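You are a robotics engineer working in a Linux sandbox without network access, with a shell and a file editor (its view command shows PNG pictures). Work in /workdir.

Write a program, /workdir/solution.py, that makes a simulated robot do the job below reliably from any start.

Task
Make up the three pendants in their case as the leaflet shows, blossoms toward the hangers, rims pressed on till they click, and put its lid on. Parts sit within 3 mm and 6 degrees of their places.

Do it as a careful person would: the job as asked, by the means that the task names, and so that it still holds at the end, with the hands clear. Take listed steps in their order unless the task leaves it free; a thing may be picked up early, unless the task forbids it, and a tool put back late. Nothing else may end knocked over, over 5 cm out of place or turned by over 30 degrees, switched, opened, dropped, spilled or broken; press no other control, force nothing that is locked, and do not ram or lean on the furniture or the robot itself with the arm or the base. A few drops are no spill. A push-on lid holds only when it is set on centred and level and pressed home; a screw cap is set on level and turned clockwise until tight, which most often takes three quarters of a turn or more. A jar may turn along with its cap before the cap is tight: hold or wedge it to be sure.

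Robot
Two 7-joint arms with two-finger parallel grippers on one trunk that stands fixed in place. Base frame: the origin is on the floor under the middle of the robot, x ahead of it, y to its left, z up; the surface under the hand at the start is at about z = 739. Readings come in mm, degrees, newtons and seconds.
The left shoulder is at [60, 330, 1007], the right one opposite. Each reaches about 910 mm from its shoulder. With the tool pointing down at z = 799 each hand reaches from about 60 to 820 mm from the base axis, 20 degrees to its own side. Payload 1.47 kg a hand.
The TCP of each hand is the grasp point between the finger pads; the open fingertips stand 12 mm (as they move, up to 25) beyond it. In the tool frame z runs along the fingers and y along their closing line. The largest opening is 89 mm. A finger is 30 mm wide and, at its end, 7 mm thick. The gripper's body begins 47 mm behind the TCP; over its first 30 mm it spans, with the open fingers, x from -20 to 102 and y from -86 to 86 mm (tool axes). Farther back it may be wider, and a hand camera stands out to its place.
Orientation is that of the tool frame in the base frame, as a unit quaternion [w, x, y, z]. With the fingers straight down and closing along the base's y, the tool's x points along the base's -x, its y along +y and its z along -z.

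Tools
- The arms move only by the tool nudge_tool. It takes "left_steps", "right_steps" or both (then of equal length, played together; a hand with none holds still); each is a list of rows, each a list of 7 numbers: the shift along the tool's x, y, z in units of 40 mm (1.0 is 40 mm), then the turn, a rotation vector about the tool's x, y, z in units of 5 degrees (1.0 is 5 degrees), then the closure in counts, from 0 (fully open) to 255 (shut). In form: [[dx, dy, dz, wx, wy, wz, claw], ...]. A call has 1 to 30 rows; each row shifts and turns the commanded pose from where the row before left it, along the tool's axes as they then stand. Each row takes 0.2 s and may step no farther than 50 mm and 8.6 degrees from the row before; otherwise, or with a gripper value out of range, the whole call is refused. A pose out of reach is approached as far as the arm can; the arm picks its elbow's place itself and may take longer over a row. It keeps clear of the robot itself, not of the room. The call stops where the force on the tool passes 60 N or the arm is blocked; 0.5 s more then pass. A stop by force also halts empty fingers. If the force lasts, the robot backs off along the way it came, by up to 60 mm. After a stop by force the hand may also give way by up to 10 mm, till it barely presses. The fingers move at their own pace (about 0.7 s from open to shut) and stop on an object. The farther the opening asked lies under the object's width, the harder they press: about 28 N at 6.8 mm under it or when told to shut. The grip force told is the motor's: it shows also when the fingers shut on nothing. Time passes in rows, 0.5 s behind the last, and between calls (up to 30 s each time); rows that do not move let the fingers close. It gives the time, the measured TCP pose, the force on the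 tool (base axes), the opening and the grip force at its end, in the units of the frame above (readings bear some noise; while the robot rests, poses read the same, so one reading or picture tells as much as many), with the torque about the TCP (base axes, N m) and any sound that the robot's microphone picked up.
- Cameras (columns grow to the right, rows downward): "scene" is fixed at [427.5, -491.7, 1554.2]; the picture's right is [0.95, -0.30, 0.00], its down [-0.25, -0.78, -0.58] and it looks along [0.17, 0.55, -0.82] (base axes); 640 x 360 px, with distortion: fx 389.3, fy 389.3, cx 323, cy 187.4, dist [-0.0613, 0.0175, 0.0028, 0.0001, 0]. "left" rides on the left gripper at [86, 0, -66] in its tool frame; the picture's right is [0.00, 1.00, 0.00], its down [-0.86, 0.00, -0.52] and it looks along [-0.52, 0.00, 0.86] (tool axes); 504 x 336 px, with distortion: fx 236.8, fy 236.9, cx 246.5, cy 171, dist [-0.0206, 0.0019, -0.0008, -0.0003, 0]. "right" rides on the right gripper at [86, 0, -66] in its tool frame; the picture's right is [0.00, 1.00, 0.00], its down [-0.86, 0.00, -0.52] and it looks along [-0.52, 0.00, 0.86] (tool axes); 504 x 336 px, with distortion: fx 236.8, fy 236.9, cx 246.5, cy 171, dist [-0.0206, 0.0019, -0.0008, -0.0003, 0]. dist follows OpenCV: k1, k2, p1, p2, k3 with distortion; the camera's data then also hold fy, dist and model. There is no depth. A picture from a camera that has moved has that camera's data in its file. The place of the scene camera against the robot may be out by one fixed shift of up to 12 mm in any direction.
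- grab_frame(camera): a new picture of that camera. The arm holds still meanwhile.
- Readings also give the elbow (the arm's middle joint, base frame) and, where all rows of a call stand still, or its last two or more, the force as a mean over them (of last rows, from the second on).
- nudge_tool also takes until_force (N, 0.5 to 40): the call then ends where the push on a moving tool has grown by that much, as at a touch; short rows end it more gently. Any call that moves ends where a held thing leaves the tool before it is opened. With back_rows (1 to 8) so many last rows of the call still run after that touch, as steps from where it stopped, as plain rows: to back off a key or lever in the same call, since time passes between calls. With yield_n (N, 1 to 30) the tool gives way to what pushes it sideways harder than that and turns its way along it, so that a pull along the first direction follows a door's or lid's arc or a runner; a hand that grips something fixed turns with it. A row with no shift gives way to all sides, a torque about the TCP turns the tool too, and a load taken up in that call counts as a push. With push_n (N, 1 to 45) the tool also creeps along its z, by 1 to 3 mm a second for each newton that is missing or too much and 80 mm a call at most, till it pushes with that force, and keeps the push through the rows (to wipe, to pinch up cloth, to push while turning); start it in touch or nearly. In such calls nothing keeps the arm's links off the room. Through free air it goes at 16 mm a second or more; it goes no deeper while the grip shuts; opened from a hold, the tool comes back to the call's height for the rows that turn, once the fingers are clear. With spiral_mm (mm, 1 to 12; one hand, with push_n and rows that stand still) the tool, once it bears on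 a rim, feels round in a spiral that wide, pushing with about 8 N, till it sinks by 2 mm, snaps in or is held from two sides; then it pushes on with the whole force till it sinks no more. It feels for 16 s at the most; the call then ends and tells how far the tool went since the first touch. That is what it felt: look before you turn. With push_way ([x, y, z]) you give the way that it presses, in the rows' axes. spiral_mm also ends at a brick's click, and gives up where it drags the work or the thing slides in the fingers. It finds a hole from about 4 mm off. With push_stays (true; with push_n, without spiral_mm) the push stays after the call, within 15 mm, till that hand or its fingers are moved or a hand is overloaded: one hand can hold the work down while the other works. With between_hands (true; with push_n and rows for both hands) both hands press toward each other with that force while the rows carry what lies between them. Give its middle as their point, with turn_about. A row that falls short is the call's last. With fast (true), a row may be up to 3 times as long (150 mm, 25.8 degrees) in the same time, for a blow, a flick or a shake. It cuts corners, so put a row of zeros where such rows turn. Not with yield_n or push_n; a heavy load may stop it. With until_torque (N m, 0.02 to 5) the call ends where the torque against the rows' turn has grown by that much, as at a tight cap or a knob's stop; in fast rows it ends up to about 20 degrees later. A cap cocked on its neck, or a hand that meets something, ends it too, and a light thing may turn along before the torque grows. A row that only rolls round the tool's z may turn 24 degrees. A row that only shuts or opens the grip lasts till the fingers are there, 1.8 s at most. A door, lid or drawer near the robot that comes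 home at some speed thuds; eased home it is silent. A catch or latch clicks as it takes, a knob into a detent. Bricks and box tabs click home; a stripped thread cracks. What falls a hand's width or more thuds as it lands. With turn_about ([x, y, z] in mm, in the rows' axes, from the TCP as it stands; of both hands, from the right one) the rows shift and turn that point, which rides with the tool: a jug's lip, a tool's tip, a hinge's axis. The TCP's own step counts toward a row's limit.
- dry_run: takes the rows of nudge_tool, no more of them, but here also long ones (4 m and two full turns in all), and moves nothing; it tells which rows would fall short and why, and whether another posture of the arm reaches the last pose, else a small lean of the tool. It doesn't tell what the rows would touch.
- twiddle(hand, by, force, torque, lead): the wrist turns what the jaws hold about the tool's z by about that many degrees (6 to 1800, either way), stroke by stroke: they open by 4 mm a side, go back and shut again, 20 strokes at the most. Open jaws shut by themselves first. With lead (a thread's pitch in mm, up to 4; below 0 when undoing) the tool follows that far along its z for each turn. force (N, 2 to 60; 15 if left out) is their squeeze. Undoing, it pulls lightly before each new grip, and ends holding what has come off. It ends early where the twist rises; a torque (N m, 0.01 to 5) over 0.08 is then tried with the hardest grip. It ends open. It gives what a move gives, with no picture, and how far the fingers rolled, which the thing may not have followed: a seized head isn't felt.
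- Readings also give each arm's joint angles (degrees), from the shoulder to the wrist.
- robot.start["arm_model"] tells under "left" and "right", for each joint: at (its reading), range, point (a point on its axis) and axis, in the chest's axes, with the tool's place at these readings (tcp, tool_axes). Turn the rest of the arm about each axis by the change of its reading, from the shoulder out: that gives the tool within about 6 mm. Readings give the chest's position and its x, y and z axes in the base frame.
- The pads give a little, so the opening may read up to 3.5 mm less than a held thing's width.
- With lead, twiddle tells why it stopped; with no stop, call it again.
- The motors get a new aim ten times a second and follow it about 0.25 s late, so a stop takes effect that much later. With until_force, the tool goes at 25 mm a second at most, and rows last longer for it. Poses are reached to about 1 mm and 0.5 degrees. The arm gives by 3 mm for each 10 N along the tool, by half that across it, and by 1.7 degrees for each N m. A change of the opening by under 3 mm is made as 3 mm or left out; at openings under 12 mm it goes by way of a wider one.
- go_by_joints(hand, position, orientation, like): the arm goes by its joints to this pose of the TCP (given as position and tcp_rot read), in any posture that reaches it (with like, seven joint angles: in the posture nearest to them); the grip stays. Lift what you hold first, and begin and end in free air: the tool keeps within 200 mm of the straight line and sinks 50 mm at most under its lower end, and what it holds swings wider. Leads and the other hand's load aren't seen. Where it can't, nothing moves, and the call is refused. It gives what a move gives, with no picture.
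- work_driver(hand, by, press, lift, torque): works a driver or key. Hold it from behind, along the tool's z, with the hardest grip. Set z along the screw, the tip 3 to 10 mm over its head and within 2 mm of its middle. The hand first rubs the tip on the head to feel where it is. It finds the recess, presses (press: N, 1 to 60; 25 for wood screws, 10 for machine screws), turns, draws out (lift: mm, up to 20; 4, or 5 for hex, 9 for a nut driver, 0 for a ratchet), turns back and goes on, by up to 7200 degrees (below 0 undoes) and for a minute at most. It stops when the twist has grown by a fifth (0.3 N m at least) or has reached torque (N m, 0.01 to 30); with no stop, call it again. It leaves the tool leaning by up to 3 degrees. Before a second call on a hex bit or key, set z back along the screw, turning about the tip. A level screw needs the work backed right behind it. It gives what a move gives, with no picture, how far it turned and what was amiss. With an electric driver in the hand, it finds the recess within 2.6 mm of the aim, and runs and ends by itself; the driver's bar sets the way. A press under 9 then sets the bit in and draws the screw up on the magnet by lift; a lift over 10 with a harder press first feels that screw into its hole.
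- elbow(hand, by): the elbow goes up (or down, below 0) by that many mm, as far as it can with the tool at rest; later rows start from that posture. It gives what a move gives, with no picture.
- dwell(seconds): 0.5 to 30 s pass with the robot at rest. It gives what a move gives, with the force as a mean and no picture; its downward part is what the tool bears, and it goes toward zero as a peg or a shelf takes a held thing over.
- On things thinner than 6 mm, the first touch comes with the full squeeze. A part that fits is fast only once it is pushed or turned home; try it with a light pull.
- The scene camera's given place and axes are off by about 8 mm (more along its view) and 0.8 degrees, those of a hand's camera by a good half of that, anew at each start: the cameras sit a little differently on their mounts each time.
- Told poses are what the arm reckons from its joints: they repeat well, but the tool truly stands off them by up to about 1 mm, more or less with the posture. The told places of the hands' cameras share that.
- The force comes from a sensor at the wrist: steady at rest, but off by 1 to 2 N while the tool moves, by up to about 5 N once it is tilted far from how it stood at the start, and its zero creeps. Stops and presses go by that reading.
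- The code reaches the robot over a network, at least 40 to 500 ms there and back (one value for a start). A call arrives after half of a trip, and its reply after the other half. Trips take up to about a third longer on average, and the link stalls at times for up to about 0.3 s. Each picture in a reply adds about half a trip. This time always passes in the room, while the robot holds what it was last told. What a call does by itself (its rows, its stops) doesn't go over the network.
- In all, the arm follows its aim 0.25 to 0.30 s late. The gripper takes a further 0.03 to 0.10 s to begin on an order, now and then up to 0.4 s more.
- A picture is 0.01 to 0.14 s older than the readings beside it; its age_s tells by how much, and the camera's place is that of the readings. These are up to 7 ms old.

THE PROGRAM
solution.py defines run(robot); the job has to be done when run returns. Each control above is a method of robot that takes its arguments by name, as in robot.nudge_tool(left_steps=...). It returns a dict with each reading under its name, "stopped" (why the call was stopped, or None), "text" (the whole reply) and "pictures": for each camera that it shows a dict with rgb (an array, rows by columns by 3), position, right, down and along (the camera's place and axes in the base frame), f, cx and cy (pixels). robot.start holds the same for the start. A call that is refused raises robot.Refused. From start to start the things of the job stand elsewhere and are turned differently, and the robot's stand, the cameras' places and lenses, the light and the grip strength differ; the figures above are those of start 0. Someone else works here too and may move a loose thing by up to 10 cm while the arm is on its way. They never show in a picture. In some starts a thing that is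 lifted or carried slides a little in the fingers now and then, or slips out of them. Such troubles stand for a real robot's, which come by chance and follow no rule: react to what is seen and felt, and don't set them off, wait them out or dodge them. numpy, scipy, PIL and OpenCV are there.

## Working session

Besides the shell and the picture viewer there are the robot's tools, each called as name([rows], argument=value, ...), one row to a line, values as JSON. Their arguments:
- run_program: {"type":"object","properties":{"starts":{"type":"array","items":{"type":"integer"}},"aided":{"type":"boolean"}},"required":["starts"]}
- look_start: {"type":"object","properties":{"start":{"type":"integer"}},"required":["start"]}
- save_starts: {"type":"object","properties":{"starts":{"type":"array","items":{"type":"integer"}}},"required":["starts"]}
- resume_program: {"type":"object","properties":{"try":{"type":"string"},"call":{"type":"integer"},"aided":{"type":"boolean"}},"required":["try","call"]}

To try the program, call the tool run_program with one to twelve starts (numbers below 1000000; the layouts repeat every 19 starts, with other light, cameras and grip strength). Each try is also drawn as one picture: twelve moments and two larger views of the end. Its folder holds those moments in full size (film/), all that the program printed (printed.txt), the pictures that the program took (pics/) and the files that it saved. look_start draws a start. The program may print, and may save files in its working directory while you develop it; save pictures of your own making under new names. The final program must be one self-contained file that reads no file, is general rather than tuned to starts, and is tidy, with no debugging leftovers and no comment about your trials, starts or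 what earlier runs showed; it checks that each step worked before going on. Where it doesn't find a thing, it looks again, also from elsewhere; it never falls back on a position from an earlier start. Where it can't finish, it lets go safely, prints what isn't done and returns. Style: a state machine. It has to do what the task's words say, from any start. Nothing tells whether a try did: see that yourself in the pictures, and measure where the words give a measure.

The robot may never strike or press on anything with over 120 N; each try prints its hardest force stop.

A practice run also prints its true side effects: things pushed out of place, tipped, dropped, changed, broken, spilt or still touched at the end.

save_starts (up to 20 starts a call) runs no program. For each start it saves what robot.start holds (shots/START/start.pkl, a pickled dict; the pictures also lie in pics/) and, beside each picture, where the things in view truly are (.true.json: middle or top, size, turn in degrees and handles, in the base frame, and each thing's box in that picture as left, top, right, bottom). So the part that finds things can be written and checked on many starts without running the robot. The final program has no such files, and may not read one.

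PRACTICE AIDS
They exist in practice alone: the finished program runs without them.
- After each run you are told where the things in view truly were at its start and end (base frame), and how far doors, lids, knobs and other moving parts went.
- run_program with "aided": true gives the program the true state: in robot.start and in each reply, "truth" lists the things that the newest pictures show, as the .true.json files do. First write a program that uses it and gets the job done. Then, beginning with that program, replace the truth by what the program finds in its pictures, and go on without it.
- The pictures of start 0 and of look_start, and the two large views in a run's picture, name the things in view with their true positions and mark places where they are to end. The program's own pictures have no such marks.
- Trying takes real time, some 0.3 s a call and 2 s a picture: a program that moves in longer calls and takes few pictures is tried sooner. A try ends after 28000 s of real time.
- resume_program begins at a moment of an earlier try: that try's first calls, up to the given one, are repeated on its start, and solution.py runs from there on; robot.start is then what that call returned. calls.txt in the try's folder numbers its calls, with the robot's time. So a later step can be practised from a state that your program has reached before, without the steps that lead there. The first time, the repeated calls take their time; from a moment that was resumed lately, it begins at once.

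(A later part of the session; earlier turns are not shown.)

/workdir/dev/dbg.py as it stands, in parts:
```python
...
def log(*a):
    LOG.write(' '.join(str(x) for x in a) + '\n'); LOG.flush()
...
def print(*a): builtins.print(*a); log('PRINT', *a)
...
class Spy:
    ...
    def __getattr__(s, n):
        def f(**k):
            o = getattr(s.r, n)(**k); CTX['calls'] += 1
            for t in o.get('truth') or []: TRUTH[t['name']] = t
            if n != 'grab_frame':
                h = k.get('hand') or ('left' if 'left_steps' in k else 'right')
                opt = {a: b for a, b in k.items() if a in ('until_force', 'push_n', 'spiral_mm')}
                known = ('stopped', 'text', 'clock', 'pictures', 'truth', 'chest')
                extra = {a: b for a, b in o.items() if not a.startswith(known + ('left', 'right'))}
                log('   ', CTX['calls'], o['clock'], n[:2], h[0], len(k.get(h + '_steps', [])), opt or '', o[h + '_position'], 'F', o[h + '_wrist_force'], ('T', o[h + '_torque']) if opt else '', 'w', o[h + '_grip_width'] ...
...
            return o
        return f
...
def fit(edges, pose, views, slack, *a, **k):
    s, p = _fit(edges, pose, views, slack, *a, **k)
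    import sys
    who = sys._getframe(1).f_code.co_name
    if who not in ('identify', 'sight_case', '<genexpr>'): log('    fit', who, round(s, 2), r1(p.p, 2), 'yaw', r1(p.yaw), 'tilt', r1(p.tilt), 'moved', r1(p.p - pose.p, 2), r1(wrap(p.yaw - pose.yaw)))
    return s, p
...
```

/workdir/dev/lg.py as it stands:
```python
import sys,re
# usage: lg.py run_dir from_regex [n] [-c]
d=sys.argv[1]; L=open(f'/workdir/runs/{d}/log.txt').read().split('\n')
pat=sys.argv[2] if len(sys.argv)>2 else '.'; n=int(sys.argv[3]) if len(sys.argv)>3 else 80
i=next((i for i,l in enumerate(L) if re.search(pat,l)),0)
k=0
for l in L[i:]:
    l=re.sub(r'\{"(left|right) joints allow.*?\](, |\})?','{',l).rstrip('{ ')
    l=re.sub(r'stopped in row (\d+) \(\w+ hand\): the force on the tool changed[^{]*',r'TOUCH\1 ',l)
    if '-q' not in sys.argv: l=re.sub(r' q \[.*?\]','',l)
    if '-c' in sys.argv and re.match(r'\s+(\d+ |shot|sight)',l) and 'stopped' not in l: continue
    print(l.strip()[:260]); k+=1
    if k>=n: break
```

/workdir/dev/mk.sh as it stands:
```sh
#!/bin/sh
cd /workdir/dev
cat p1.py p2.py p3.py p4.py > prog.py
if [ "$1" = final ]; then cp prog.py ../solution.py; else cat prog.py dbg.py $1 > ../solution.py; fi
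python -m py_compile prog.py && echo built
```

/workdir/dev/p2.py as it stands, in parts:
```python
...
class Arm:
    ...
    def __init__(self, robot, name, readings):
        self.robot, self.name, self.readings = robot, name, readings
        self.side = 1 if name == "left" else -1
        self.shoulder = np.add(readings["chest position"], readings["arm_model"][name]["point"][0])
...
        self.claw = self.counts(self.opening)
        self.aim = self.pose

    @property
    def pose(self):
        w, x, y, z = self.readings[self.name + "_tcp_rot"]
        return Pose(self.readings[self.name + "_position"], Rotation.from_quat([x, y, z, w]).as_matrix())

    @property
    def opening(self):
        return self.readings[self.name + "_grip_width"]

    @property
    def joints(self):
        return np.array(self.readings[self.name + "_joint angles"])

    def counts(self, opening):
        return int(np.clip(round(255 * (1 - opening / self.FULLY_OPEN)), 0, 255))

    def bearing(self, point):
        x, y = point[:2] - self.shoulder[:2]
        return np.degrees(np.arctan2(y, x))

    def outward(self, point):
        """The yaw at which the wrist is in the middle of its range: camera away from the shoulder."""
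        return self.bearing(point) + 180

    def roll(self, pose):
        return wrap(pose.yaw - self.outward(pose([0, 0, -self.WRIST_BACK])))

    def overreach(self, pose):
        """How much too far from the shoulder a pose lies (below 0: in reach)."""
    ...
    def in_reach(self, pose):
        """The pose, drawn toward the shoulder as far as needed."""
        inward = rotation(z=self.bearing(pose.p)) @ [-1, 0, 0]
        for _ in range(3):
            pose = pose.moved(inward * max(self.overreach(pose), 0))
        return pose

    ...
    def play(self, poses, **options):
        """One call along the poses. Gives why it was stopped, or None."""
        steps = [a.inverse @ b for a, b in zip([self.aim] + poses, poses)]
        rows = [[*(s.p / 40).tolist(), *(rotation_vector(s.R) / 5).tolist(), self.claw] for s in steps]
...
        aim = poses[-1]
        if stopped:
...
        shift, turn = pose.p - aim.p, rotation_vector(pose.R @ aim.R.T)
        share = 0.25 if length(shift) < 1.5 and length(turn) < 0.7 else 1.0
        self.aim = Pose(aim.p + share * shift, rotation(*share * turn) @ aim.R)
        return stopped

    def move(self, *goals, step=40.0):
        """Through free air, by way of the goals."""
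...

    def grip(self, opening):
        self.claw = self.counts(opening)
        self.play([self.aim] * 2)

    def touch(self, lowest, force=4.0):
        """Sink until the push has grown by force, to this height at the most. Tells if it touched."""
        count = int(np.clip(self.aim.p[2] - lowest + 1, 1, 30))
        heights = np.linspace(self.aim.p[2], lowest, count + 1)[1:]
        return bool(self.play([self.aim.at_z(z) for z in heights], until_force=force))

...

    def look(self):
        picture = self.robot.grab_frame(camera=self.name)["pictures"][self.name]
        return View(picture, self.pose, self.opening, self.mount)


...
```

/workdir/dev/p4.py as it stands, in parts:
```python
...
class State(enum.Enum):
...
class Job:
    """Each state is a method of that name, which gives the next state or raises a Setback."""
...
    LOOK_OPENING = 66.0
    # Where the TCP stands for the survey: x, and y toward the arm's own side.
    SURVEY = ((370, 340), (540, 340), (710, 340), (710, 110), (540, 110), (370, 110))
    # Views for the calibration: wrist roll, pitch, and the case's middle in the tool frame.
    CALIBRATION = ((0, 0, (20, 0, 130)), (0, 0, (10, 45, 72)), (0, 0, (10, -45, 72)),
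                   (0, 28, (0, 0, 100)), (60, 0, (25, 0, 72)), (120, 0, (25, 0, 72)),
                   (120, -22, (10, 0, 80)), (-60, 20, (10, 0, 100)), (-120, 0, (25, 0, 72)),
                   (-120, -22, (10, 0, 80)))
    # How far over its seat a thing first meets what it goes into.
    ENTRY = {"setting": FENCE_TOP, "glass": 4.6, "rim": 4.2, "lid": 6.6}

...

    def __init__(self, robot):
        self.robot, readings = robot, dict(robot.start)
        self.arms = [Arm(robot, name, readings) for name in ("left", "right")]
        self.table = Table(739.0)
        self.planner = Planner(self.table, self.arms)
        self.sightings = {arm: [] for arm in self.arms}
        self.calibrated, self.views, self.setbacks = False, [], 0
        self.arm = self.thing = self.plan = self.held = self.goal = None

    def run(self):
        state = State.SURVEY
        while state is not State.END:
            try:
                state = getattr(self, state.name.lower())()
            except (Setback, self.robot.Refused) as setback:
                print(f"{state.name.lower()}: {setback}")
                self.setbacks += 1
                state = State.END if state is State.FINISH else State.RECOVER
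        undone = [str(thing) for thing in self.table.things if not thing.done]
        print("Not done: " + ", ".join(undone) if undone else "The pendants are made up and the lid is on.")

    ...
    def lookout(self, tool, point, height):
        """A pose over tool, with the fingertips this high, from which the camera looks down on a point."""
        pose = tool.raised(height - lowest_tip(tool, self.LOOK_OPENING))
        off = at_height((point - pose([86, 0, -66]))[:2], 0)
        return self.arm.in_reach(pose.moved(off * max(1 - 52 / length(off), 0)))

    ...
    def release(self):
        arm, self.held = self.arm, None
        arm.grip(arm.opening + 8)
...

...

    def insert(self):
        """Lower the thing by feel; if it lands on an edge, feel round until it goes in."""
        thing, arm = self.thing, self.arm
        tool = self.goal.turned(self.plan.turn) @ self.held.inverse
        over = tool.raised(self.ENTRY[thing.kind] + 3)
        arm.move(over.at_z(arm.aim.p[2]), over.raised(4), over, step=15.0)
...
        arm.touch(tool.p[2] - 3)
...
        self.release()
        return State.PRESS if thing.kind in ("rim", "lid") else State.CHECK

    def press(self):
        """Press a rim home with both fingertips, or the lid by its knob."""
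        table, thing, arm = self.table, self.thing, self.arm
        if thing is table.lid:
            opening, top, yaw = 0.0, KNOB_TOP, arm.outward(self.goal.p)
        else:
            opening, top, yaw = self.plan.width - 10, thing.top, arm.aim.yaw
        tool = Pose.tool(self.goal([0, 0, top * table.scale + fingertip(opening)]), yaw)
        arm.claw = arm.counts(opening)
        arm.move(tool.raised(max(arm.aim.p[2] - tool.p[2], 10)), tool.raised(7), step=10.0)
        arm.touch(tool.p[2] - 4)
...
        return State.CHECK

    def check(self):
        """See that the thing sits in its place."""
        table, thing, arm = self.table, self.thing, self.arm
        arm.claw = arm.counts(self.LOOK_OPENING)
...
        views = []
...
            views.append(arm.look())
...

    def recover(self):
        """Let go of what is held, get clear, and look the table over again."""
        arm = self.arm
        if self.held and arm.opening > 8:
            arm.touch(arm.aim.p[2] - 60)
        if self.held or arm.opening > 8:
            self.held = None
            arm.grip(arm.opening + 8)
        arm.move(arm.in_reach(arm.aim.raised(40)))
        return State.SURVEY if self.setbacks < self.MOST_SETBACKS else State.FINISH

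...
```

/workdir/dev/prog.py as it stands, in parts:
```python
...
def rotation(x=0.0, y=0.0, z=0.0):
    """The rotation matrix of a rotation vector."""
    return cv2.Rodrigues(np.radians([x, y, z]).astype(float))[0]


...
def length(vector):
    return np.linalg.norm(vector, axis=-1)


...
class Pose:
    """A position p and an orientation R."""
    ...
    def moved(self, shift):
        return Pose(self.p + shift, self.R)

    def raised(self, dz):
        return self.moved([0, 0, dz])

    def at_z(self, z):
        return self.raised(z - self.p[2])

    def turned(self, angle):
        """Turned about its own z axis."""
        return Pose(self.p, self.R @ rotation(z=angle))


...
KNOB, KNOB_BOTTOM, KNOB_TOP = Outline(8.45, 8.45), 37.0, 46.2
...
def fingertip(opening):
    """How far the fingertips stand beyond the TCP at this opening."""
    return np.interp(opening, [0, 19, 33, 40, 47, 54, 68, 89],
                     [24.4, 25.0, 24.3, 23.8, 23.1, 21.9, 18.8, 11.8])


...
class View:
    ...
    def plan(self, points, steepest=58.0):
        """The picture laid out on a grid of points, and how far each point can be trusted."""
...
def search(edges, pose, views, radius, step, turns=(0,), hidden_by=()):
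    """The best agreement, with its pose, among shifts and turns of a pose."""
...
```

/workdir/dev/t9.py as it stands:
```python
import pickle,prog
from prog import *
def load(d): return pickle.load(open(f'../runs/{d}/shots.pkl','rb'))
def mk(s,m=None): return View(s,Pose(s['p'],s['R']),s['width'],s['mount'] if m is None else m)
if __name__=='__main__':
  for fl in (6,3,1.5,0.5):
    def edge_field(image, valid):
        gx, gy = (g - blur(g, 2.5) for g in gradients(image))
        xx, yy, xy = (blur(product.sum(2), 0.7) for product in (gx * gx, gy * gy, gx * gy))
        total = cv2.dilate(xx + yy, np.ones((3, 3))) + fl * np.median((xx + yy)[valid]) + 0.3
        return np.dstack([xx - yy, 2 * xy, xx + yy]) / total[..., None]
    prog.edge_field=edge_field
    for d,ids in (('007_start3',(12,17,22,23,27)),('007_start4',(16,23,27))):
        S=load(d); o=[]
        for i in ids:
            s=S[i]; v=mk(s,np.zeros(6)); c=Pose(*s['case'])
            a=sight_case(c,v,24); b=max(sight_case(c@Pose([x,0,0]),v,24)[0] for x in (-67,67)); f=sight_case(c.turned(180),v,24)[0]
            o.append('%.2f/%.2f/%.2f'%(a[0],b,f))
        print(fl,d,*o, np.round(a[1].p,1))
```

View /workdir/view/a.png

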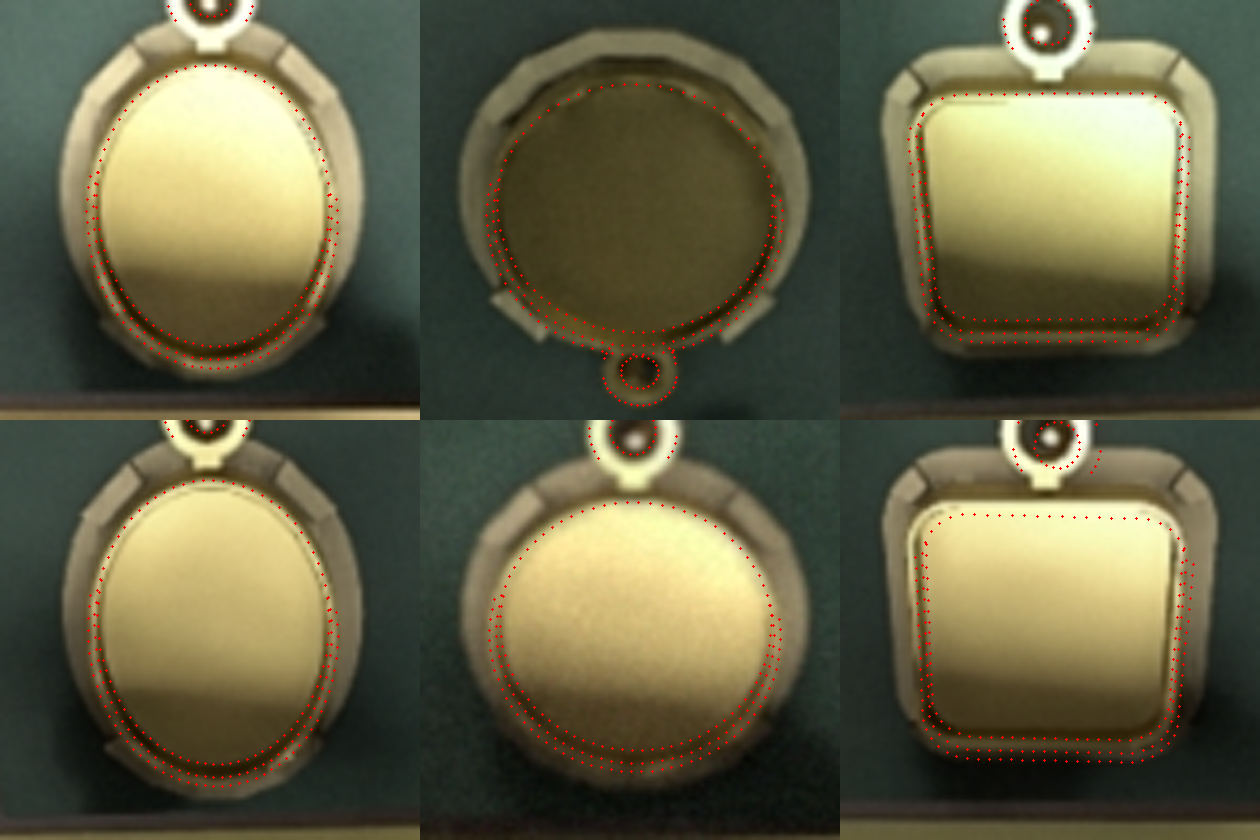

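```bash
cd /workdir/dev && python - <<'E'
import re
s=open('p2.py').read()
a=s.index('    def settle(self'); b=s.index('    def grip(self')
s=s[:a]+s[b:]
a=s.index('    def push(self'); b=s.index('    def look(self')
s=s[:a]+'''    @property
    def pressing_way(self):
        """The way to press without dragging: under load the arm gives by turning about its shoulder."""
        drop, reach = self.shoulder[2] - self.aim.p[2], length((self.aim.p - self.shoulder)[:2])
        return rotation(z=self.bearing(self.aim.p)) @ [-drop, 0, -reach] / np.hypot(drop, reach)

    def press(self, force):
        """From a touch, push down until this force is reached. Tells if it was."""
        steps = 1.5 * np.arange(1, 6 + force // 2)
        return bool(self.play([self.aim.moved(self.pressing_way * s) for s in steps], until_force=force))

    def feel_round(self):
        """Search in a small spiral for the place where what is held sinks."""
        way = (self.aim.R.T @ self.pressing_way).tolist()
        self.play([self.aim] * 6, push_n=10, push_way=way, spiral_mm=2.5)

    def lift(self, height):
        """Straight up from a contact, which may have left the commanded pose below the true one."""
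        self.play([self.aim.raised(height * share) for share in (0.5, 1, 1, 1)])

'''+s[b:]
s=s.replace('''        self.readings.update(self.robot.nudge_tool(**{self.name + "_steps": rows}, **options))
        stopped, pose = self.readings["stopped"], self.pose
''','''        reply = self.robot.nudge_tool(**{self.name + "_steps": rows}, **options)
        self.readings.update(reply)
        self.heard += reply.get("heard") or ""
        stopped, pose = reply["stopped"], self.pose
''')
s=s.replace('''        self.mount = np.zeros(6)
''','''        self.mount, self.heard = np.zeros(6), ""
''')
s=s.replace('''        aim = poses[-1].at_z(pose.p[2]) if stopped or options else poses[-1]
''','''        aim = poses[-1]
        if stopped:
            aim = min(poses, key=lambda p: abs(p.p[2] - pose.p[2])).at_z(pose.p[2])
''')
open('p2.py','w').write(s)

s=open('p4.py').read()
a=s.index('    def insert(self'); b=s.index('    def recover(self')
s=s[:a]+'''    def insert(self):
        """Lower the thing by feel; if it lands on an edge, feel round until it goes in."""
        thing, arm = self.thing, self.arm
        tool = self.goal.turned(self.plan.turn) @ self.held.inverse
        over = tool.raised(self.ENTRY[thing.kind] + 3)
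        arm.move(over.at_z(arm.aim.p[2]), over.raised(4), over, step=15.0)
        arm.heard = ""
        arm.touch(tool.p[2] - 3)
        arm.press(8)
        if arm.pose.p[2] - tool.p[2] > self.HIGH[thing.kind]:
            arm.feel_round()
        elif thing.kind in ("rim", "lid") and "snap" not in arm.heard:
            arm.press(25)
        self.release()
        return State.PRESS if thing.kind in ("rim", "lid") else State.CHECK

    def press(self):
        """Press a rim home with both fingertips, or the lid by its knob."""
        table, thing, arm = self.table, self.thing, self.arm
        if thing is table.lid:
            opening, top, yaw = 0.0, KNOB_TOP, arm.outward(self.goal.p)
        else:
            opening, top, yaw = self.plan.width - 10, thing.top, arm.aim.yaw
        tool = Pose.tool(self.goal([0, 0, top * table.scale + fingertip(opening)]), yaw)
        arm.claw = arm.counts(opening)
        arm.move(tool.raised(max(arm.aim.p[2] - tool.p[2], 10)), tool.raised(7), step=10.0)
        arm.touch(tool.p[2] - 4)
        arm.press(40)
        arm.lift(20)
        return State.CHECK

    def check(self):
        """See that the thing sits in its place."""
        table, thing, arm = self.table, self.thing, self.arm
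        arm.claw = arm.counts(self.LOOK_OPENING)
        first = self.lookout(arm.aim, self.goal.p, table.z + (95 if thing is table.lid else 62))
        views = []
        for pose in (first, first @ Pose([-62, 0, 0])):
            arm.move(arm.in_reach(pose))
            views.append(arm.look())
        seat = self.goal.turned(self.plan.turn)
        edges = table.edges(thing, seated=True)
        _, pose = search(edges, seat, views, 3, 0.75)
        score, pose = fit(edges, pose, views, (2, 2, 3, 4))
        thing.pose, thing.done = pose, True
        return State.CHOOSE

'''+s[b:]
s=s.replace('''    def __init__(self, robot):
        self.robot, readings''','''    HIGH = {"setting": 2.2, "glass": 3.0, "rim": 3.2, "lid": 3.5}

    def __init__(self, robot):
        self.robot, readings''')
s=s.replace("arm.move(arm.aim.raised(24), step=13.0)","arm.lift(24)")
s=s.replace("self.setbacks += 0.25","self.setbacks += 1").replace("MOST_SETBACKS = 3","MOST_SETBACKS = 4")
open('p4.py','w').write(s)
s=open('dbg.py').read()
s=s.replace("""                if 'push_n' in k or 'hear' in o['text'] or 'sound' in o['text']: log('      TEXT', ' | '.join(l for l in o['text'].split('\\n') if not l.startswith(('left', 'right', 'chest', 'truth')))[:700])\n""","""                if o.get('heard'): log('      HEARD', o['heard'])\n""")
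s=s.replace("if who not in ('identify', 'sight_case')","if who not in ('identify', 'sight_case', '<genexpr>')")
open('dbg.py','w').write(s)
E
./mk.sh; grep -n HEARD dbg.py | cut -c1-100
```

```text
built
28:                if o.get('heard'): log('      HEARD', o['heard'])
```

run_program(starts=[3,4,5], aided=true)

```text
start 3: the program ran to its end; ended at 628 s after 296 calls; force stops 0; side effects: none; picture: runs/009_start3/film.png
truly, at the start (base frame, mm): pendant case middle [569.0, -35.0, 759.0], turned -87.0 degrees; oval brass setting middle [426.0, -101.0, 751.0], turned -54.0 degrees; oval picture glass middle [453.0, 14.0, 753.0], turned 25.0 degrees; round brass setting middle [311.0, -235.0, 751.0], turned 172.0 degrees; round picture glass middle [604.0, 199.0, 753.0], turned 55.0 degrees; square brass setting middle [424.0, 96.0, 751.0], turned -26.0 degrees; square picture glass middle [694.0, 160.0, 753.0], turned -120.0 degrees; glazed case lid middle [692.0, -13.0, 770.0], turned -85.0 degrees; oval bronze rim middle [704.0, -319.0, 752.0], turned 90.0 degrees; round bronze rim middle [643.0, -253.0, 752.0], turned 39.0 degrees; square bronze rim middle [674.0, 243.0, 752.0], turned -130.0 degrees; red tape gun middle [594.0, 424.0, 776.0], turned 6.0 degrees
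truly, at the end (base frame, mm): pendant case middle [569.0, -35.0, 759.0], turned -87.0 degrees; oval brass setting middle [567.0, 30.0, 772.0], turned -87.0 degrees; round picture glass middle [563.0, -34.0, 777.0], turned -85.0 degrees; square picture glass middle [566.0, -100.0, 777.0], turned -86.0 degrees; glazed case lid middle [569.0, -36.0, 785.0], turned -87.0 degrees; oval bronze rim middle [561.0, 29.0, 777.0], turned 94.0 degrees; round bronze rim middle [564.0, -35.0, 777.0], turned 72.0 degrees; square bronze rim middle [566.0, -100.0, 777.0], turned 4.0 degrees; purple painted pane middle [551.0, -494.0, 797.0], turned -89.0 degrees; blue painted pane middle [592.0, -493.0, 797.0], turned -89.0 degrees; red painted pane middle [634.0, -492.0, 797.0], turned -89.0 degrees; pane rack middle [613.0, -493.0, 760.0], turned -89.0 degrees; yellow painted pane middle [675.0, -491.0, 797.0], turned -89.0 degrees
truly, parts that move: brown carton right bottom flap turns from 90 (shut) to 0 (open) degrees: -0 at the start, -0 to -0 on the way, -0 at the end; brown carton back bottom flap turns from 90 (shut) to 0 (open) degrees: 0 at the start, 0 to 0 on the way, 0 at the end; brown carton right wall turns from 90 (shut) to 0 (open) degrees: 2 at the start, 2 to 2 on the way, 2 at the end; brown carton right top flap turns from 90 (shut) to 0 (open) degrees: -0 at the start, -0 to -0 on the way, -0 at the end; brown carton back top flap turns from 90 (shut) to 0 (open) degrees: 0 at the start, 0 to 0 on the way, 0 at the end; brown carton back wall turns from 90 (shut) to 0 (open) degrees: 178 at the start, 178 to 178 on the way, 178 at the end
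The pendants are made up and the lid is on.

start 4: the program ran to its end; ended at 681 s after 343 calls; force stops 0; side effects: none; picture: runs/009_start4/film.png
truly, at the start (base frame, mm): pendant case middle [595.0, -38.0, 751.0], turned -93.0 degrees; oval brass setting middle [610.0, 281.0, 743.0], turned -100.0 degrees; oval picture glass middle [473.0, -207.0, 744.0], turned 83.0 degrees; round brass setting middle [391.0, -303.0, 743.0], turned 93.0 degrees; round picture glass middle [665.0, 162.0, 744.0], turned -19.0 degrees; square brass setting middle [497.0, 77.0, 743.0], turned 74.0 degrees; square picture glass middle [558.0, 168.0, 744.0], turned -31.0 degrees; glazed case lid middle [733.0, -104.0, 762.0], turned -79.0 degrees; oval bronze rim middle [479.0, -283.0, 743.0], turned -173.0 degrees; round bronze rim middle [661.0, -318.0, 743.0], turned -35.0 degrees; square bronze rim middle [790.0, 237.0, 743.0], turned 23.0 degrees; purple painted pane middle [524.0, -466.0, 789.0], turned -95.0 degrees; blue painted pane middle [565.0, -470.0, 789.0], turned -95.0 degrees; red painted pane middle [606.0, -473.0, 789.0], turned -95.0 degrees; yellow painted pane middle [647.0, -477.0, 789.0], turned -95.0 degrees; pane rack middle [585.0, -471.0, 752.0], turned -95.0 degrees
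truly, at the end (base frame, mm): pendant case middle [589.0, -40.0, 751.0], turned -96.0 degrees; oval picture glass middle [590.0, 26.0, 769.0], turned -96.0 degrees; round picture glass middle [584.0, -39.0, 769.0], turned -94.0 degrees; square picture glass middle [577.0, -105.0, 769.0], turned -96.0 degrees; glazed case lid middle [589.0, -40.0, 777.0], turned -96.0 degrees; oval bronze rim middle [590.0, 26.0, 769.0], turned 84.0 degrees; round bronze rim middle [584.0, -39.0, 769.0], turned -16.0 degrees; square bronze rim middle [577.0, -104.0, 769.0], turned -6.0 degrees; purple painted pane middle [524.0, -466.0, 789.0], turned -95.0 degrees; blue painted pane middle [565.0, -470.0, 789.0], turned -95.0 degrees; red painted pane middle [606.0, -473.0, 789.0], turned -95.0 degrees; pane rack middle [585.0, -471.0, 752.0], turned -95.0 degrees; yellow painted pane middle [647.0, -477.0, 789.0], turned -95.0 degrees; lantern base middle [576.0, -636.0, 800.0], turned -95.0 degrees; red tape gun middle [666.0, 442.0, 768.0], turned 0.0 degrees; grooved post middle [574.0, -776.0, 797.0], turned -95.0 degrees
truly, parts that move: brown carton right bottom flap turns from 90 (shut) to 0 (open) degrees: -0 at the start, -0 to -0 on the way, -0 at the end; brown carton right top flap turns from 90 (shut) to 0 (open) degrees: -0 at the start, -0 to -0 on the way, -0 at the end; brown carton right wall turns from 90 (shut) to 0 (open) degrees: 2 at the start, 2 to 2 on the way, 2 at the end
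aim: the right arm did not get there (stopped in row 5 (right hand): the held thing left the tool; the commanded pose is now the measured one)
The pendants are made up and the lid is on.

start 5: the program ran to its end; ended at 646 s after 325 calls; force stops 0; side effects: none; picture: runs/009_start5/film.png
truly, at the start (base frame, mm): pendant case middle [625.0, 47.0, 748.0], turned -91.0 degrees; oval brass setting middle [837.0, 302.0, 739.0], turned 36.0 degrees; oval picture glass middle [511.0, 35.0, 741.0], turned -82.0 degrees; round brass setting middle [401.0, -80.0, 739.0], turned -62.0 degrees; round picture glass middle [519.0, 118.0, 741.0], turned 10.0 degrees; square brass setting middle [670.0, 390.0, 739.0], turned -26.0 degrees; square picture glass middle [486.0, 232.0, 741.0], turned -130.0 degrees; glazed case lid middle [770.0, -5.0, 759.0], turned -95.0 degrees; oval bronze rim middle [704.0, -234.0, 740.0], turned -139.0 degrees; round bronze rim middle [492.0, -98.0, 740.0], turned 77.0 degrees; square bronze rim middle [732.0, 205.0, 740.0], turned 53.0 degrees; blue painted pane middle [587.0, -347.0, 786.0], turned -97.0 degrees; purple painted pane middle [545.0, -342.0, 786.0], turned -97.0 degrees; red painted pane middle [628.0, -352.0, 786.0], turned -97.0 degrees; yellow painted pane middle [670.0, -357.0, 786.0], turned -97.0 degrees; pane rack middle [607.0, -350.0, 748.0], turned -97.0 degrees
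truly, at the end (base frame, mm): pendant case middle [616.0, 40.0, 748.0], turned -88.0 degrees; oval brass setting middle [614.0, 108.0, 760.0], turned -88.0 degrees; oval picture glass middle [607.0, 108.0, 766.0], turned -88.0 degrees; round picture glass middle [610.0, 41.0, 766.0], turned -89.0 degrees; square picture glass middle [613.0, -28.0, 766.0], turned -87.0 degrees; glazed case lid middle [616.0, 39.0, 774.0], turned -88.0 degrees; oval bronze rim middle [608.0, 107.0, 766.0], turned -89.0 degrees; round bronze rim middle [610.0, 41.0, 766.0], turned 109.0 degrees; square bronze rim middle [613.0, -27.0, 766.0], turned 3.0 degrees; purple painted pane middle [545.0, -342.0, 786.0], turned -97.0 degrees; blue painted pane middle [587.0, -347.0, 786.0], turned -97.0 degrees; lantern base middle [593.0, -514.0, 796.0], turned -97.0 degrees; grooved post middle [589.0, -655.0, 790.0], turned -97.0 degrees; red painted pane middle [628.0, -352.0, 786.0], turned -97.0 degrees; pane rack middle [607.0, -350.0, 748.0], turned -97.0 degrees; yellow painted pane middle [670.0, -357.0, 786.0], turned -97.0 degrees
truly, parts that move: brown carton right wall turns from 90 (shut) to 0 (open) degrees: 2 at the start, 2 to 2 on the way, 2 at the end
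The pendants are made up and the lid is on.
```

```bash
cd /workdir/dev; cat > ins.py <<'E'
import sys,re,json
# per insertion: heights over the goal after each contact call, sounds, check result
for d in sys.argv[1:]:
    L=open(f'/workdir/runs/{d}/log.txt').read().split('\n'); print(d); st='';o=''
    for l in L:
        if l.startswith('=='): st=l.split()[1]
        if 'goal' in l and 'tool' in l: tz=json.loads(l[l.rindex('['):])[2]
        if l.startswith('== insert'): o=l[10:].ljust(15)
        if st in('insert','press'):
            m=re.search(r"\{'(until_force|push_n)': ([\d.]+).*?\} (\[.*?\]) F (\[.*?\])",l)
            if m: o+=' %s%d:%.1f%s'%('P' if st=='press' else 'u' if m[1][0]=='u' else 'SPIRAL',float(m[2]),json.loads(m[3])[2]-tz,'' if 'stopped' in l or m[1][0]=='p' else '!')
            if 'HEARD' in l: o+=' <'+l.split('HEARD')[1].strip()+'>'
        if st=='check' and 'fit check' in l: o+=' | '+l.split()[2]+' '+l[l.index('tilt'):]
        if st=='check' and 'TRUE' in l: print('  ',o,'| T',re.search(r'\((.*?), .tilt',l)[1],re.search(r'case (.*)',l)[1])
        if 'PRINT' in l: print('  ',l[:150])
E
python ins.py 009_start3 009_start4 009_start5; python lg.py 009_start4 '== insert lid' 22
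```

```text
009_start3
   oval setting    u4:2.0 u8:0.2 | 0.61 tilt 3.6 moved [-0.69, 0.05, -0.79] -0.9 | T [-0.8, 0.4], -0.4, 1.0 [569.0, -35.0, 759.0] -87.0
   round setting   u4:0.4 u8:0.6 | 0.55 tilt 0.8 moved [-0.09, -0.25, 0.85] -0.1 | T [-0.4, -1.0], -0.4, 0.0 [569.0, -35.0, 759.0] -87.0
   square setting  u4:0.3 u8:0.3 | 0.66 tilt 1.9 moved [-0.44, 0.14, -0.84] 0.3 | T [0.0, -0.5], -0.4, 1.0 [569.0, -35.0, 759.0] -87.0
   oval glass      u4:1.1 u8:1.0 | 0.63 tilt 5.5 moved [-0.83, -0.4, 0.71] 3.4 | T [-1.0, 0.2], 0.1, 1.0 [569.0, -35.0, 759.0] -87.0
   round glass     u4:2.1 u8:2.0 | 0.7 tilt 2.1 moved [-0.03, -0.13, 1.74] -0.0 | T [-0.6, -0.3], 0.1, -3.0 [569.0, -35.0, 759.0] -87.0
   square glass    u4:1.8 u8:1.7 | 0.59 tilt 1.4 moved [0.62, -0.55, 0.94] 2.3 | T [-0.2, -0.8], 0.1, -1.0 [569.0, -35.0, 759.0] -87.0
   oval rim        u4:1.7 u8:1.7 u25:-0.4 <snap> P4:7.3 P40:7.5 | 0.58 tilt 0.9 moved [-0.02, 0.13, 0.67] 1.9 | T [-1.0, 0.2], -0.5, -1.0 [569.0, -35.0, 759.0] -87.0
   round rim       u4:2.6 u8:2.6 u25:1.8 P4:9.4 P40:8.4 <snap> | 0.53 tilt 1.8 moved [-0.02, -0.06, -0.12] 0.0 | T [-0.6, -1.3], -0.5, -0.0 [569.0, -35.0, 759.0] -87.0
   square rim      u4:2.3 u8:2.2 u25:0.0 <snap> P4:7.8 P40:7.8 | 0.47 tilt 2.8 moved [-0.92, -0.18, -0.95] 0.3 | T [-0.2, -0.8], -0.5, -1.0 [569.0, -35.0, 759.0] -87.0
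   lid             u4:1.3 u8:1.3 u25:-1.0 P4:14.2 P40:14.2 | 0.61 tilt 0.6 moved [0.14, 0.7, 1.17] -0.1 | T [0.0, 1.0], -0.8, 0.0 [569.0, -35.0, 759.0] -87.0
   PRINT The pendants are made up and the lid is on.
009_start4
   oval setting    u4:1.4 u8:-0.0 | 0.59 tilt 3.6 moved [0.13, 0.24, 0.01] 0.5 | T [-1.0, -0.2], 0.8, 0.0 [595.0, -38.0, 751.0] -93.0
   round setting   u4:3.3 u8:3.5 SPIRAL10:0.4 | 0.17 tilt 3.4 moved [0.43, -0.56, -1.67] 1.7 | T [0.6, 0.8], 0.8, 1.0 [588.0, -39.0, 751.0] -97.0
   square setting  u4:0.1 u8:0.1 | 0.6 tilt 3.2 moved [-0.04, 0.25, -0.62] -0.7 | T [-0.5, 0.5], 0.8, 0.0 [588.0, -39.0, 751.0] -97.0
   oval glass      u4:1.8 u8:1.8 | 0.63 tilt 0.9 moved [0.04, 0.2, 0.78] -0.1 | T [0.4, 0.1], 0.2, -2.0 [588.0, -39.0, 751.0] -97.0
   round glass     u4:1.6 u8:1.6 | 0.55 tilt 1.5 moved [0.18, -0.11, 1.23] 0.0 | T [-0.6, -0.3], 0.2, -3.0 [588.0, -39.0, 751.0] -97.0
   square glass    u4:2.0 u8:2.0 | 0.61 tilt 6.3 moved [-0.99, -0.29, -1.83] -0.2 | T [-0.6, 0.2], 0.2, 0.0 [588.0, -39.0, 751.0] -97.0
   oval rim        u4:1.7 u8:0.8 <snap> P4:7.5 P40:7.5 | 0.6 tilt 1.6 moved [0.18, -0.24, 0.48] 1.0 | T [0.4, 1.1], -0.4, 0.0 [588.0, -39.0, 751.0] -97.0
   round rim       u4:1.4 <snap> u8:1.1 P4:8.1 P40:8.4 | 0.52 tilt 5.2 moved [-0.79, -0.08, -0.89] -0.1 | T [-0.6, 0.7], -0.4, 0.0 [588.0, -39.0, 751.0] -97.0
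   square rim      u4:2.5 u8:1.3 <snap> P4:7.9 P40:7.2 | 0.53 tilt 2.1 moved [-0.23, 0.45, 0.73] 0.7 | T [-0.5, 0.0], -0.4, 1.0 [589.0, -39.0, 751.0] -96.0
   PRINT aim: the right arm did not get there (stopped in row 5 (right hand): the held thing left the tool; the commanded pose is now the measured one)
   lid             u4:1.0 u8:1.1 u25:1.1 P4:16.6 P40:16.6 | 0.57 tilt 0.8 moved [0.06, 0.62, 1.34] 0.1 | T [0.0, 0.0], -0.7, -0.0 [589.0, -40.0, 751.0] -96.0
   PRINT The pendants are made up and the lid is on.
009_start5
   oval setting    u4:1.0 u8:-0.6 | 0.58 tilt 5.0 moved [-0.24, 0.41, -0.94] -0.7 | T [-0.4, -0.1], 0.4, 0.0 [625.0, 47.0, 748.0] -91.0
   round setting   u4:0.7 u8:0.9 | 0.54 tilt 2.4 moved [-0.01, -0.24, 0.74] -1.0 | T [-0.6, -0.0], 0.4, 0.0 [625.0, 47.0, 748.0] -91.0
   square setting  u4:-0.2! u8:-0.1 | 0.61 tilt 2.3 moved [0.57, -0.2, -1.44] -0.5 | T [-0.8, 0.1], 0.4, 0.0 [625.0, 47.0, 748.0] -91.0
   oval glass      u4:1.7 u8:1.6 | 0.57 tilt 1.5 moved [0.07, -0.29, 0.39] 1.1 | T [-1.6, 0.0], -0.1, -2.0 [625.0, 47.0, 748.0] -91.0
   round glass     u4:2.7 u8:2.3 | 0.54 tilt 2.5 moved [0.19, 0.14, 1.1] -0.0 | T [-0.8, 0.1], -0.1, 0.0 [625.0, 47.0, 748.0] -91.0
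   square glass    u4:1.8 u8:1.9 | 0.64 tilt 1.1 moved [0.01, -0.32, 0.42] -0.3 | T [0.0, 0.2], -0.1, 0.0 [625.0, 47.0, 748.0] -91.0
   oval rim        u4:1.4 u8:0.4 <snap> P4:7.4 P40:7.5 | 0.58 tilt 0.4 moved [0.51, -0.47, 0.76] -2.8 | T [-0.6, -1.0], -0.7, 2.0 [625.0, 47.0, 748.0] -91.0
   round rim       u4:2.6 u8:1.2 <snap> P4:8.7 P40:9.7 | 0.57 tilt 5.9 moved [-1.18, -0.51, -0.85] 0.0 | T [0.2, -0.9], -0.7, -0.0 [625.0, 47.0, 748.0] -91.0
   square rim      u4:1.6 u8:0.6 <snap> P4:7.6 P40:8.0 | 0.6 tilt 0.8 moved [-0.31, -0.32, 0.09] -0.9 | T [-1.0, -0.8], -0.7, 0.0 [625.0, 47.0, 748.0] -91.0
   lid             u4:1.2 u8:1.0 u25:-0.7! P4:8.7! P40:-1.3! | 0.31 tilt 4.1 moved [-2.4, 0.88, 0.6] 0.1 | T [0.0, 1.0], -0.3, 0.0 [616.0, 40.0, 748.0] -88.0
   PRINT The pendants are made up and the lid is on.
== insert lid
328 650.3 nu r 11  [590.4, -39.2, 816.5] F [0.3, -0.1, -1.9]  w 16.7
329 653.6 nu r 13 {'until_force': 4.0} [590.2, -39.2, 808.3] F [0.2, 0.0, -1.5] ('T', [-0.05, 0.04, -0.02]) w 16.7 TOUCH13
330 655.4 nu r 9 {'until_force': 8} [589.7, -39.2, 808.4] F [0.0, 0.0, -1.0] ('T', [0.09, 0.02, 0.02]) w 16.7 TOUCH6
331 659.1 nu r 17 {'until_force': 25} [589.4, -39.2, 808.4] F [-0.6, -0.3, 1.1] ('T', [0.02, 0.01, -0.01]) w 16.7 TOUCH15
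332 660.5 nu r 2  [589.8, -39.2, 808.3] F [0.3, -0.3, 0.6]  w 24.7
333 662.0 nu r 4  [589.7, -38.7, 832.2] F [0.2, -0.2, 0.6]  w 24.7
== press lid
334 664.1 nu r 7  [589.2, -39.3, 829.1] F [0.5, -0.1, 0.6]  w 0.0
335 666.7 nu r 11 {'until_force': 4.0} [589.3, -39.0, 823.9] F [0.4, -0.2, 0.9] ('T', [0.05, 0.06, 0.0]) w 0.0 TOUCH9
336 671.9 nu r 25 {'until_force': 40} [589.4, -39.1, 823.9] F [0.6, -0.3, 1.0] ('T', [0.06, 0.04, 0.0]) w 0.0 TOUCH23
337 673.4 nu r 4  [588.4, -39.2, 843.6] F [0.4, -0.3, 0.4]  w 0.0
== check lid
338 674.8 nu r 3  [559.1, -55.0, 852.9] F [0.4, -0.3, 0.6]  w 66.1
shot 96
340 676.6 nu r 4  [504.9, -85.7, 852.5] F [0.5, -0.1, 0.4]  w 66.1
shot 97
fit check 0.57 [588.7, -39.78, 753.89] yaw 84.0 tilt 0.8 moved [0.06, 0.62, 1.34] 0.1
ERR check lid ([-0.3, 0.2], -0.1, -0.0, 'tilt', 0.8, 0)
TRUE seat-minus-thing lid ([0.0, 0.0], -0.7, -0.0, 'tilt', 0.0, 0) [754.0, 800.0] case [589.0, -40.0, 751.0] -96.0
== choose lid
== finish lid
```

```bash
cd /workdir/dev && grep -n -B22 -A6 'PRINT aim' ../runs/009_start4/log.txt | sed 's/ q \[[^]]*\]//' | cut -c1-190; grep -E 'plan|found.*False' ../runs/009_start4/log.txt | tail -12;  grep -E 'plan' ../runs/009_start5/log.txt
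```

```text
536-    shot 78
537-    fit check 0.53 [576.61, -103.95, 763.83] yaw -5.7 tilt 2.1 moved [-0.23, 0.45, 0.73] 0.7
538-    ERR check square rim ([-0.4, 0.0], -0.2, 1.3, 'tilt', 2.1, 0)
539-    TRUE seat-minus-thing square rim ([-0.5, 0.0], -0.4, 1.0, 'tilt', 0.0, 0) [764.0, 773.0] case [589.0, -39.0, 751.0] -96.0
540-== choose square rim
541-    plan lid right roll 24 grip 120 tilt 10 turn 180 spot None
542-== look lid
543-    280 567.9 nu r 12  [716.8, -117.3, 844.0] F [0.4, 0.2, 0.7]  w 66.1  
544-    shot 79
545-    fit look 0.47 [732.47, -103.45, 738.79] yaw 101.0 tilt 0.0 moved [-0.13, -0.18, -0.69] -0.1
546-    ERR look lid ([-0.5, 0.5], -0.2, 0.0, 'tilt', 0.0, 0)
547-== pick lid
548-    282 569.9 nu r 5  [733.3, -102.5, 816.3] F [0.2, 0.2, 0.7]  w 25.8  
549-    283 576.2 nu r 27 {'until_force': 4.0} [733.4, -102.9, 793.0] F [0.2, 0.2, 1.3] ('T', [-0.02, 0.04, -0.01]) w 25.8 stopped in row 27 (right hand): the force on the tool changed by as
550-    284 577.5 nu r 3  [733.3, -102.6, 795.9] F [0.2, 0.1, 0.6]  w 25.8  
551-    285 578.8 nu r 2  [733.3, -102.6, 795.8] F [0.7, 0.2, 0.7]  w 16.7  
552-    286 580.6 nu r 5  [732.9, -103.4, 815.6] F [0.1, 0.0, -2.1]  w 16.7  
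553-    shot 80
554-    fit refind_held 0.5 [732.0, -103.9, 758.38] yaw 101.0 tilt 0.1 moved [-0.46, 0.1, -0.22] -0.1
555-    ERR held lid ([-1.0, 1.1], 0.4, -0.0, 'tilt', 0.1, 0) [-11.06, 0.02, 56.15]
556-== aim lid
557-    288 582.6 nu r 17  [731.0, -102.8, 909.9] F [0.2, 0.1, 0.8]  w 0.0 stopped in row 5 (right hand): the held thing left the tool; the commanded pose is now the measured one 
558:PRINT aim: the right arm did not get there (stopped in row 5 (right hand): the held thing left the tool; the commanded pose is now the measured one)
559-== recover lid
560-    289 583.9 nu r 2  [731.0, -102.7, 909.9] F [0.1, 0.1, 0.7]  w 8.0  
561-    290 585.5 nu r 4  [731.0, -102.6, 950.4] F [0.2, 0.0, 0.7]  w 8.0  
562-== survey lid
563-    291 588.2 go r 0  [329.6, -469.8, 978.2] F [0.6, 0.0, 0.7]  w 8.0  
564-    292 590.4 nu l 7  [347.6, 361.1, 913.3] F [0.1, 0.0, -0.4]  w 0.0  
    plan round setting right roll -22 grip 70 tilt 0 turn 0 spot None
    plan square setting right roll 121 grip -90 tilt 0 turn 0 spot None
    plan oval glass right roll -24 grip 90 tilt 0 turn 0 spot None
    plan round glass left roll 10 grip -165 tilt 0 turn 0 spot None
    plan square glass left roll 77 grip -90 tilt 0 turn 0 spot None
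    plan oval rim right roll 89 grip -90 tilt 0 turn 0 spot None
    plan round rim right roll -1 grip 180 tilt 0 turn 120 spot None
    plan square rim left roll 38 grip 180 tilt 39 turn 0.0 spot [480.0, 120.0, 739.0]
    plan square rim right roll 17 grip -90 tilt 0 turn 90 spot None
    plan lid right roll 24 grip 120 tilt 10 turn 180 spot None
    found lid False ([-0.7, 1.0], 0.3, 0.0, 'tilt', 0.0, 0)
    plan lid right roll 8 grip 105 tilt 10 turn 180 spot None
    plan oval setting left roll -63 grip 90 tilt 45 turn 0.0 spot [440.0, 160.0, 735.0]
    plan oval setting left roll 110 grip -90 tilt 0 turn 0 spot None
    plan round setting right roll -7 grip -90 tilt 0 turn 0 spot None
    plan square setting left roll -121 grip 90 tilt 0 turn 0 spot None
    plan oval glass left roll 42 grip -90 tilt 0 turn 0 spot None
    plan round glass right roll 86 grip -60 tilt 0 turn 0 spot None
    plan square glass left roll -118 grip 180 tilt 0 turn 0 spot None
    plan oval rim right roll 33 grip 180 tilt 0 turn 0.0 spot [500.0, 120.0, 735.0]
    plan oval rim left roll -54 grip 90 tilt 0 turn 180 spot None
    plan round rim right roll -13 grip -165 tilt 0 turn 120 spot None
    plan square rim left roll 64 grip 180 tilt 0 turn 90 spot None
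    plan lid right roll 1 grip 120 tilt 25 turn 180 spot None
```

```bash
cd /workdir/dev && python lg.py 009_start5 '== look lid' 42; python lg.py 009_start4 '== aim round setting' 24; python - <<'E'
from t9 import *
for d in ('009_start5','009_start4'):
    S=load(d); print([(i,s['tag'],s['thing']) for i,s in enumerate(S) if s['thing'] in ('lid','round setting') and s['tag']!='survey'])
E
```

```text
== look lid
298 587.3 nu l 5  [524.4, -20.7, 924.8] F [-0.2, -0.7, 0.2]  w 66.1
299 589.3 go l 0  [329.1, 470.4, 975.4] F [0.1, -0.5, 0.2]  w 66.1
300 593.9 nu r 19  [768.6, -2.9, 840.5] F [0.2, 0.3, 0.0]  w 66.4
shot 81
fit look 0.49 [768.53, -4.12, 735.0] yaw 85.4 tilt 0.0 moved [-0.19, 0.4, -0.46] -0.1
ERR look lid ([-1.5, 0.9], -0.0, 0.4, 'tilt', 0.0, 0)
== pick lid
302 595.9 nu r 5  [768.2, -4.5, 815.6] F [0.6, -0.2, 0.0]  w 26.5
303 602.3 nu r 27 {'until_force': 4.0} [768.4, -3.6, 791.7] F [0.5, 0.2, 0.8] ('T', [-0.04, 0.05, -0.01]) w 26.5 TOUCH27
304 603.6 nu r 3  [768.1, -3.7, 794.3] F [0.4, -0.3, -0.4]  w 26.5
305 605.2 nu r 2  [767.9, -3.9, 793.9] F [0.6, -0.3, -0.3]  w 17.3
306 606.9 nu r 5  [768.4, -4.2, 814.2] F [0.4, -0.2, -2.9]  w 17.3
shot 82
fit refind_held 0.53 [768.85, -3.2, 755.11] yaw 85.7 tilt 0.4 moved [0.22, 0.28, -0.19] 0.3
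ERR held lid ([-1.2, 0.8], 0.1, 0.7, 'tilt', 0.4, 0) [-24.43, -0.7, 53.81]
== aim lid
308 610.4 nu r 12  [550.6, 5.0, 846.5] F [0.6, -0.1, -3.0]  w 17.3
shot 83
fit refind_held 0.55 [551.07, 6.03, 787.41] yaw 89.1 tilt 0.1 moved [-0.18, -0.15, -0.0] 0.0
fit refind_case 0.63 [624.53, 47.55, 734.58] yaw -90.9 tilt 0.0 moved [0.08, -0.17, -0.26] -0.0
fit refind_case 0.63 [624.53, 47.55, 734.59] yaw -90.9 tilt 0.0 moved [0.68, -0.17, -0.26] -0.0
ERR held lid ([-0.9, 1.0], 0.4, 0.1, 'tilt', 0.1, 0) [-24.64, -0.65, 53.71]
goal [624.53, 47.55, 749.29] tool [623.94, 46.47, 808.37]
== insert lid
310 613.7 nu r 11  [624.5, 46.5, 817.6] F [0.6, 0.0, -2.6]  w 17.3
311 616.8 nu r 13 {'until_force': 4.0} [624.7, 46.6, 809.6] F [0.5, 0.2, -2.0] ('T', [0.05, 0.0, 0.04]) w 17.3 TOUCH12
312 618.8 nu r 9 {'until_force': 8} [623.6, 46.3, 809.4] F [0.4, 0.9, -1.6] ('T', [0.08, 0.05, -0.08]) w 17.3 TOUCH6
313 622.9 nu r 17 {'until_force': 25} [624.0, 46.2, 807.7] F [1.1, -1.1, 21.6] ('T', [-0.02, 0.15, 0.0]) w 17.3
314 625.1 nu r 2  [623.6, 46.2, 807.7] F [0.8, 0.0, 0.3]  w 25.6
315 626.6 nu r 4  [618.0, 43.4, 809.4] F [0.8, 0.0, -0.4]  w 25.6
== press lid
316 628.7 nu r 7  [625.7, 47.2, 826.3] F [0.4, 0.0, -3.0]  w 17.3
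317 631.4 nu r 10 {'until_force': 4.0} [625.7, 47.8, 817.1] F [0.5, -0.1, -2.7] ('T', [0.03, 0.04, 0.0]) w 17.3
318 637.2 nu r 25 {'until_force': 40} [622.2, 47.9, 807.1] F [0.0, 2.3, 26.0] ('T', [-0.34, 0.06, -0.05]) w 17.3
319 638.7 nu r 4  [618.5, 42.0, 803.7] F [3.4, 2.0, -0.4]  w 17.3
== check lid
320 640.2 nu r 4  [595.5, 28.2, 848.6] F [0.4, 0.1, -0.2]  w 66.1
shot 84
322 642.0 nu r 4  [545.6, -7.4, 848.2] F [0.6, 0.2, 0.1]  w 65.5
shot 85
fit check 0.31 [619.12, 45.43, 749.89] yaw 89.2 tilt 4.1 moved [-2.4, 0.88, 0.6] 0.1
== aim round setting
100 208.2 nu r 30  [630.3, -55.1, 858.3] F [0.2, -0.3, -0.1]  w 39.1
101 209.7 nu r 4  [631.4, -55.9, 819.3] F [0.2, -0.3, 0.1]  w 39.1
shot 39
fit refind_held 0.38 [631.57, -55.73, 792.3] yaw -87.4 tilt 0.6 moved [-0.32, -0.11, 0.04] 1.7
fit refind_case 0.66 [595.45, -37.11, 738.49] yaw -93.4 tilt 0.0 moved [0.48, -0.08, -0.08] 0.1
fit refind_case 0.66 [595.45, -37.11, 738.49] yaw -93.4 tilt 0.0 moved [-0.52, -0.68, -0.08] 0.1
ERR held round setting ([-0.2, 0.8], 1.3, 6.6, 'tilt', 0.6, 1) [-0.67, 0.07, 26.99]
goal [589.83, -36.77, 759.26] tool [589.44, -36.71, 786.26]
== insert round setting
103 212.8 nu r 9  [589.8, -36.4, 792.6] F [0.1, -0.3, 0.1]  w 39.1
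104 215.0 nu r 10 {'until_force': 4.0} [589.4, -35.3, 789.6] F [0.4, 1.8, 0.9] ('T', [0.12, -0.03, 0.05]) w 38.8 TOUCH8
105 217.0 nu r 9 {'until_force': 8} [589.5, -35.9, 789.8] F [-0.1, 1.9, 2.0] ('T', [0.11, -0.04, 0.05]) w 38.8 TOUCH6
106 234.3 nu r 6 {'push_n': 10, 'spiral_mm': 2.5} [581.2, -38.1, 786.7] F [2.5, 1.3, 7.8] ('T', [0.04, -0.19, -0.03]) w 38.8  {'the right tool went since the first touch': [-7.9, -2.5, -2.7]}
107 236.4 nu r 2  [581.2, -38.2, 786.7] F [0.1, 0.0, 0.1]  w 46.7
108 238.0 nu r 4  [577.6, -38.6, 804.5] F [0.1, 0.2, 0.0]  w 46.7
== check round setting
109 239.5 nu r 4  [616.6, -56.0, 820.7] F [-0.1, 0.0, 0.2]  w 66.1
shot 40
111 241.3 nu r 4  [671.5, -84.3, 818.6] F [0.1, 0.1, 0.3]  w 66.1
shot 41
fit check 0.17 [587.26, -35.09, 757.59] yaw -91.7 tilt 3.4 moved [0.43, -0.56, -1.67] 1.7
ERR check round setting ([5.4, 4.1], -1.4, 6.3, 'tilt', 3.4, 0)
TRUE seat-minus-thing round setting ([0.6, 0.8], 0.8, 1.0, 'tilt', 0.0, 0) [759.0, 767.0] case [588.0, -39.0, 751.0] -97.0
[(39, 'look', 'round setting'), (40, 'pick', 'round setting'), (41, 'aim', 'round setting'), (42, 'check', 'round setting'), (43, 'check', 'round setting'), (81, 'look', 'lid'), (82, 'pick', 'lid'), (83, 'aim', 'lid'), (84, 'check', 'lid'), (85, 'check', 'lid')]
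[(37, 'look', 'round setting'), (38, 'pick', 'round setting'), (39, 'aim', 'round setting'), (40, 'check', 'round setting'), (41, 'check', 'round setting'), (79, 'look', 'lid'), (80, 'pick', 'lid'), (93, 'look', 'lid'), (94, 'pick', 'lid'), (95, 'aim', 'lid'), (96, 'check', 'lid'), (97, 'check', 'lid')]
```

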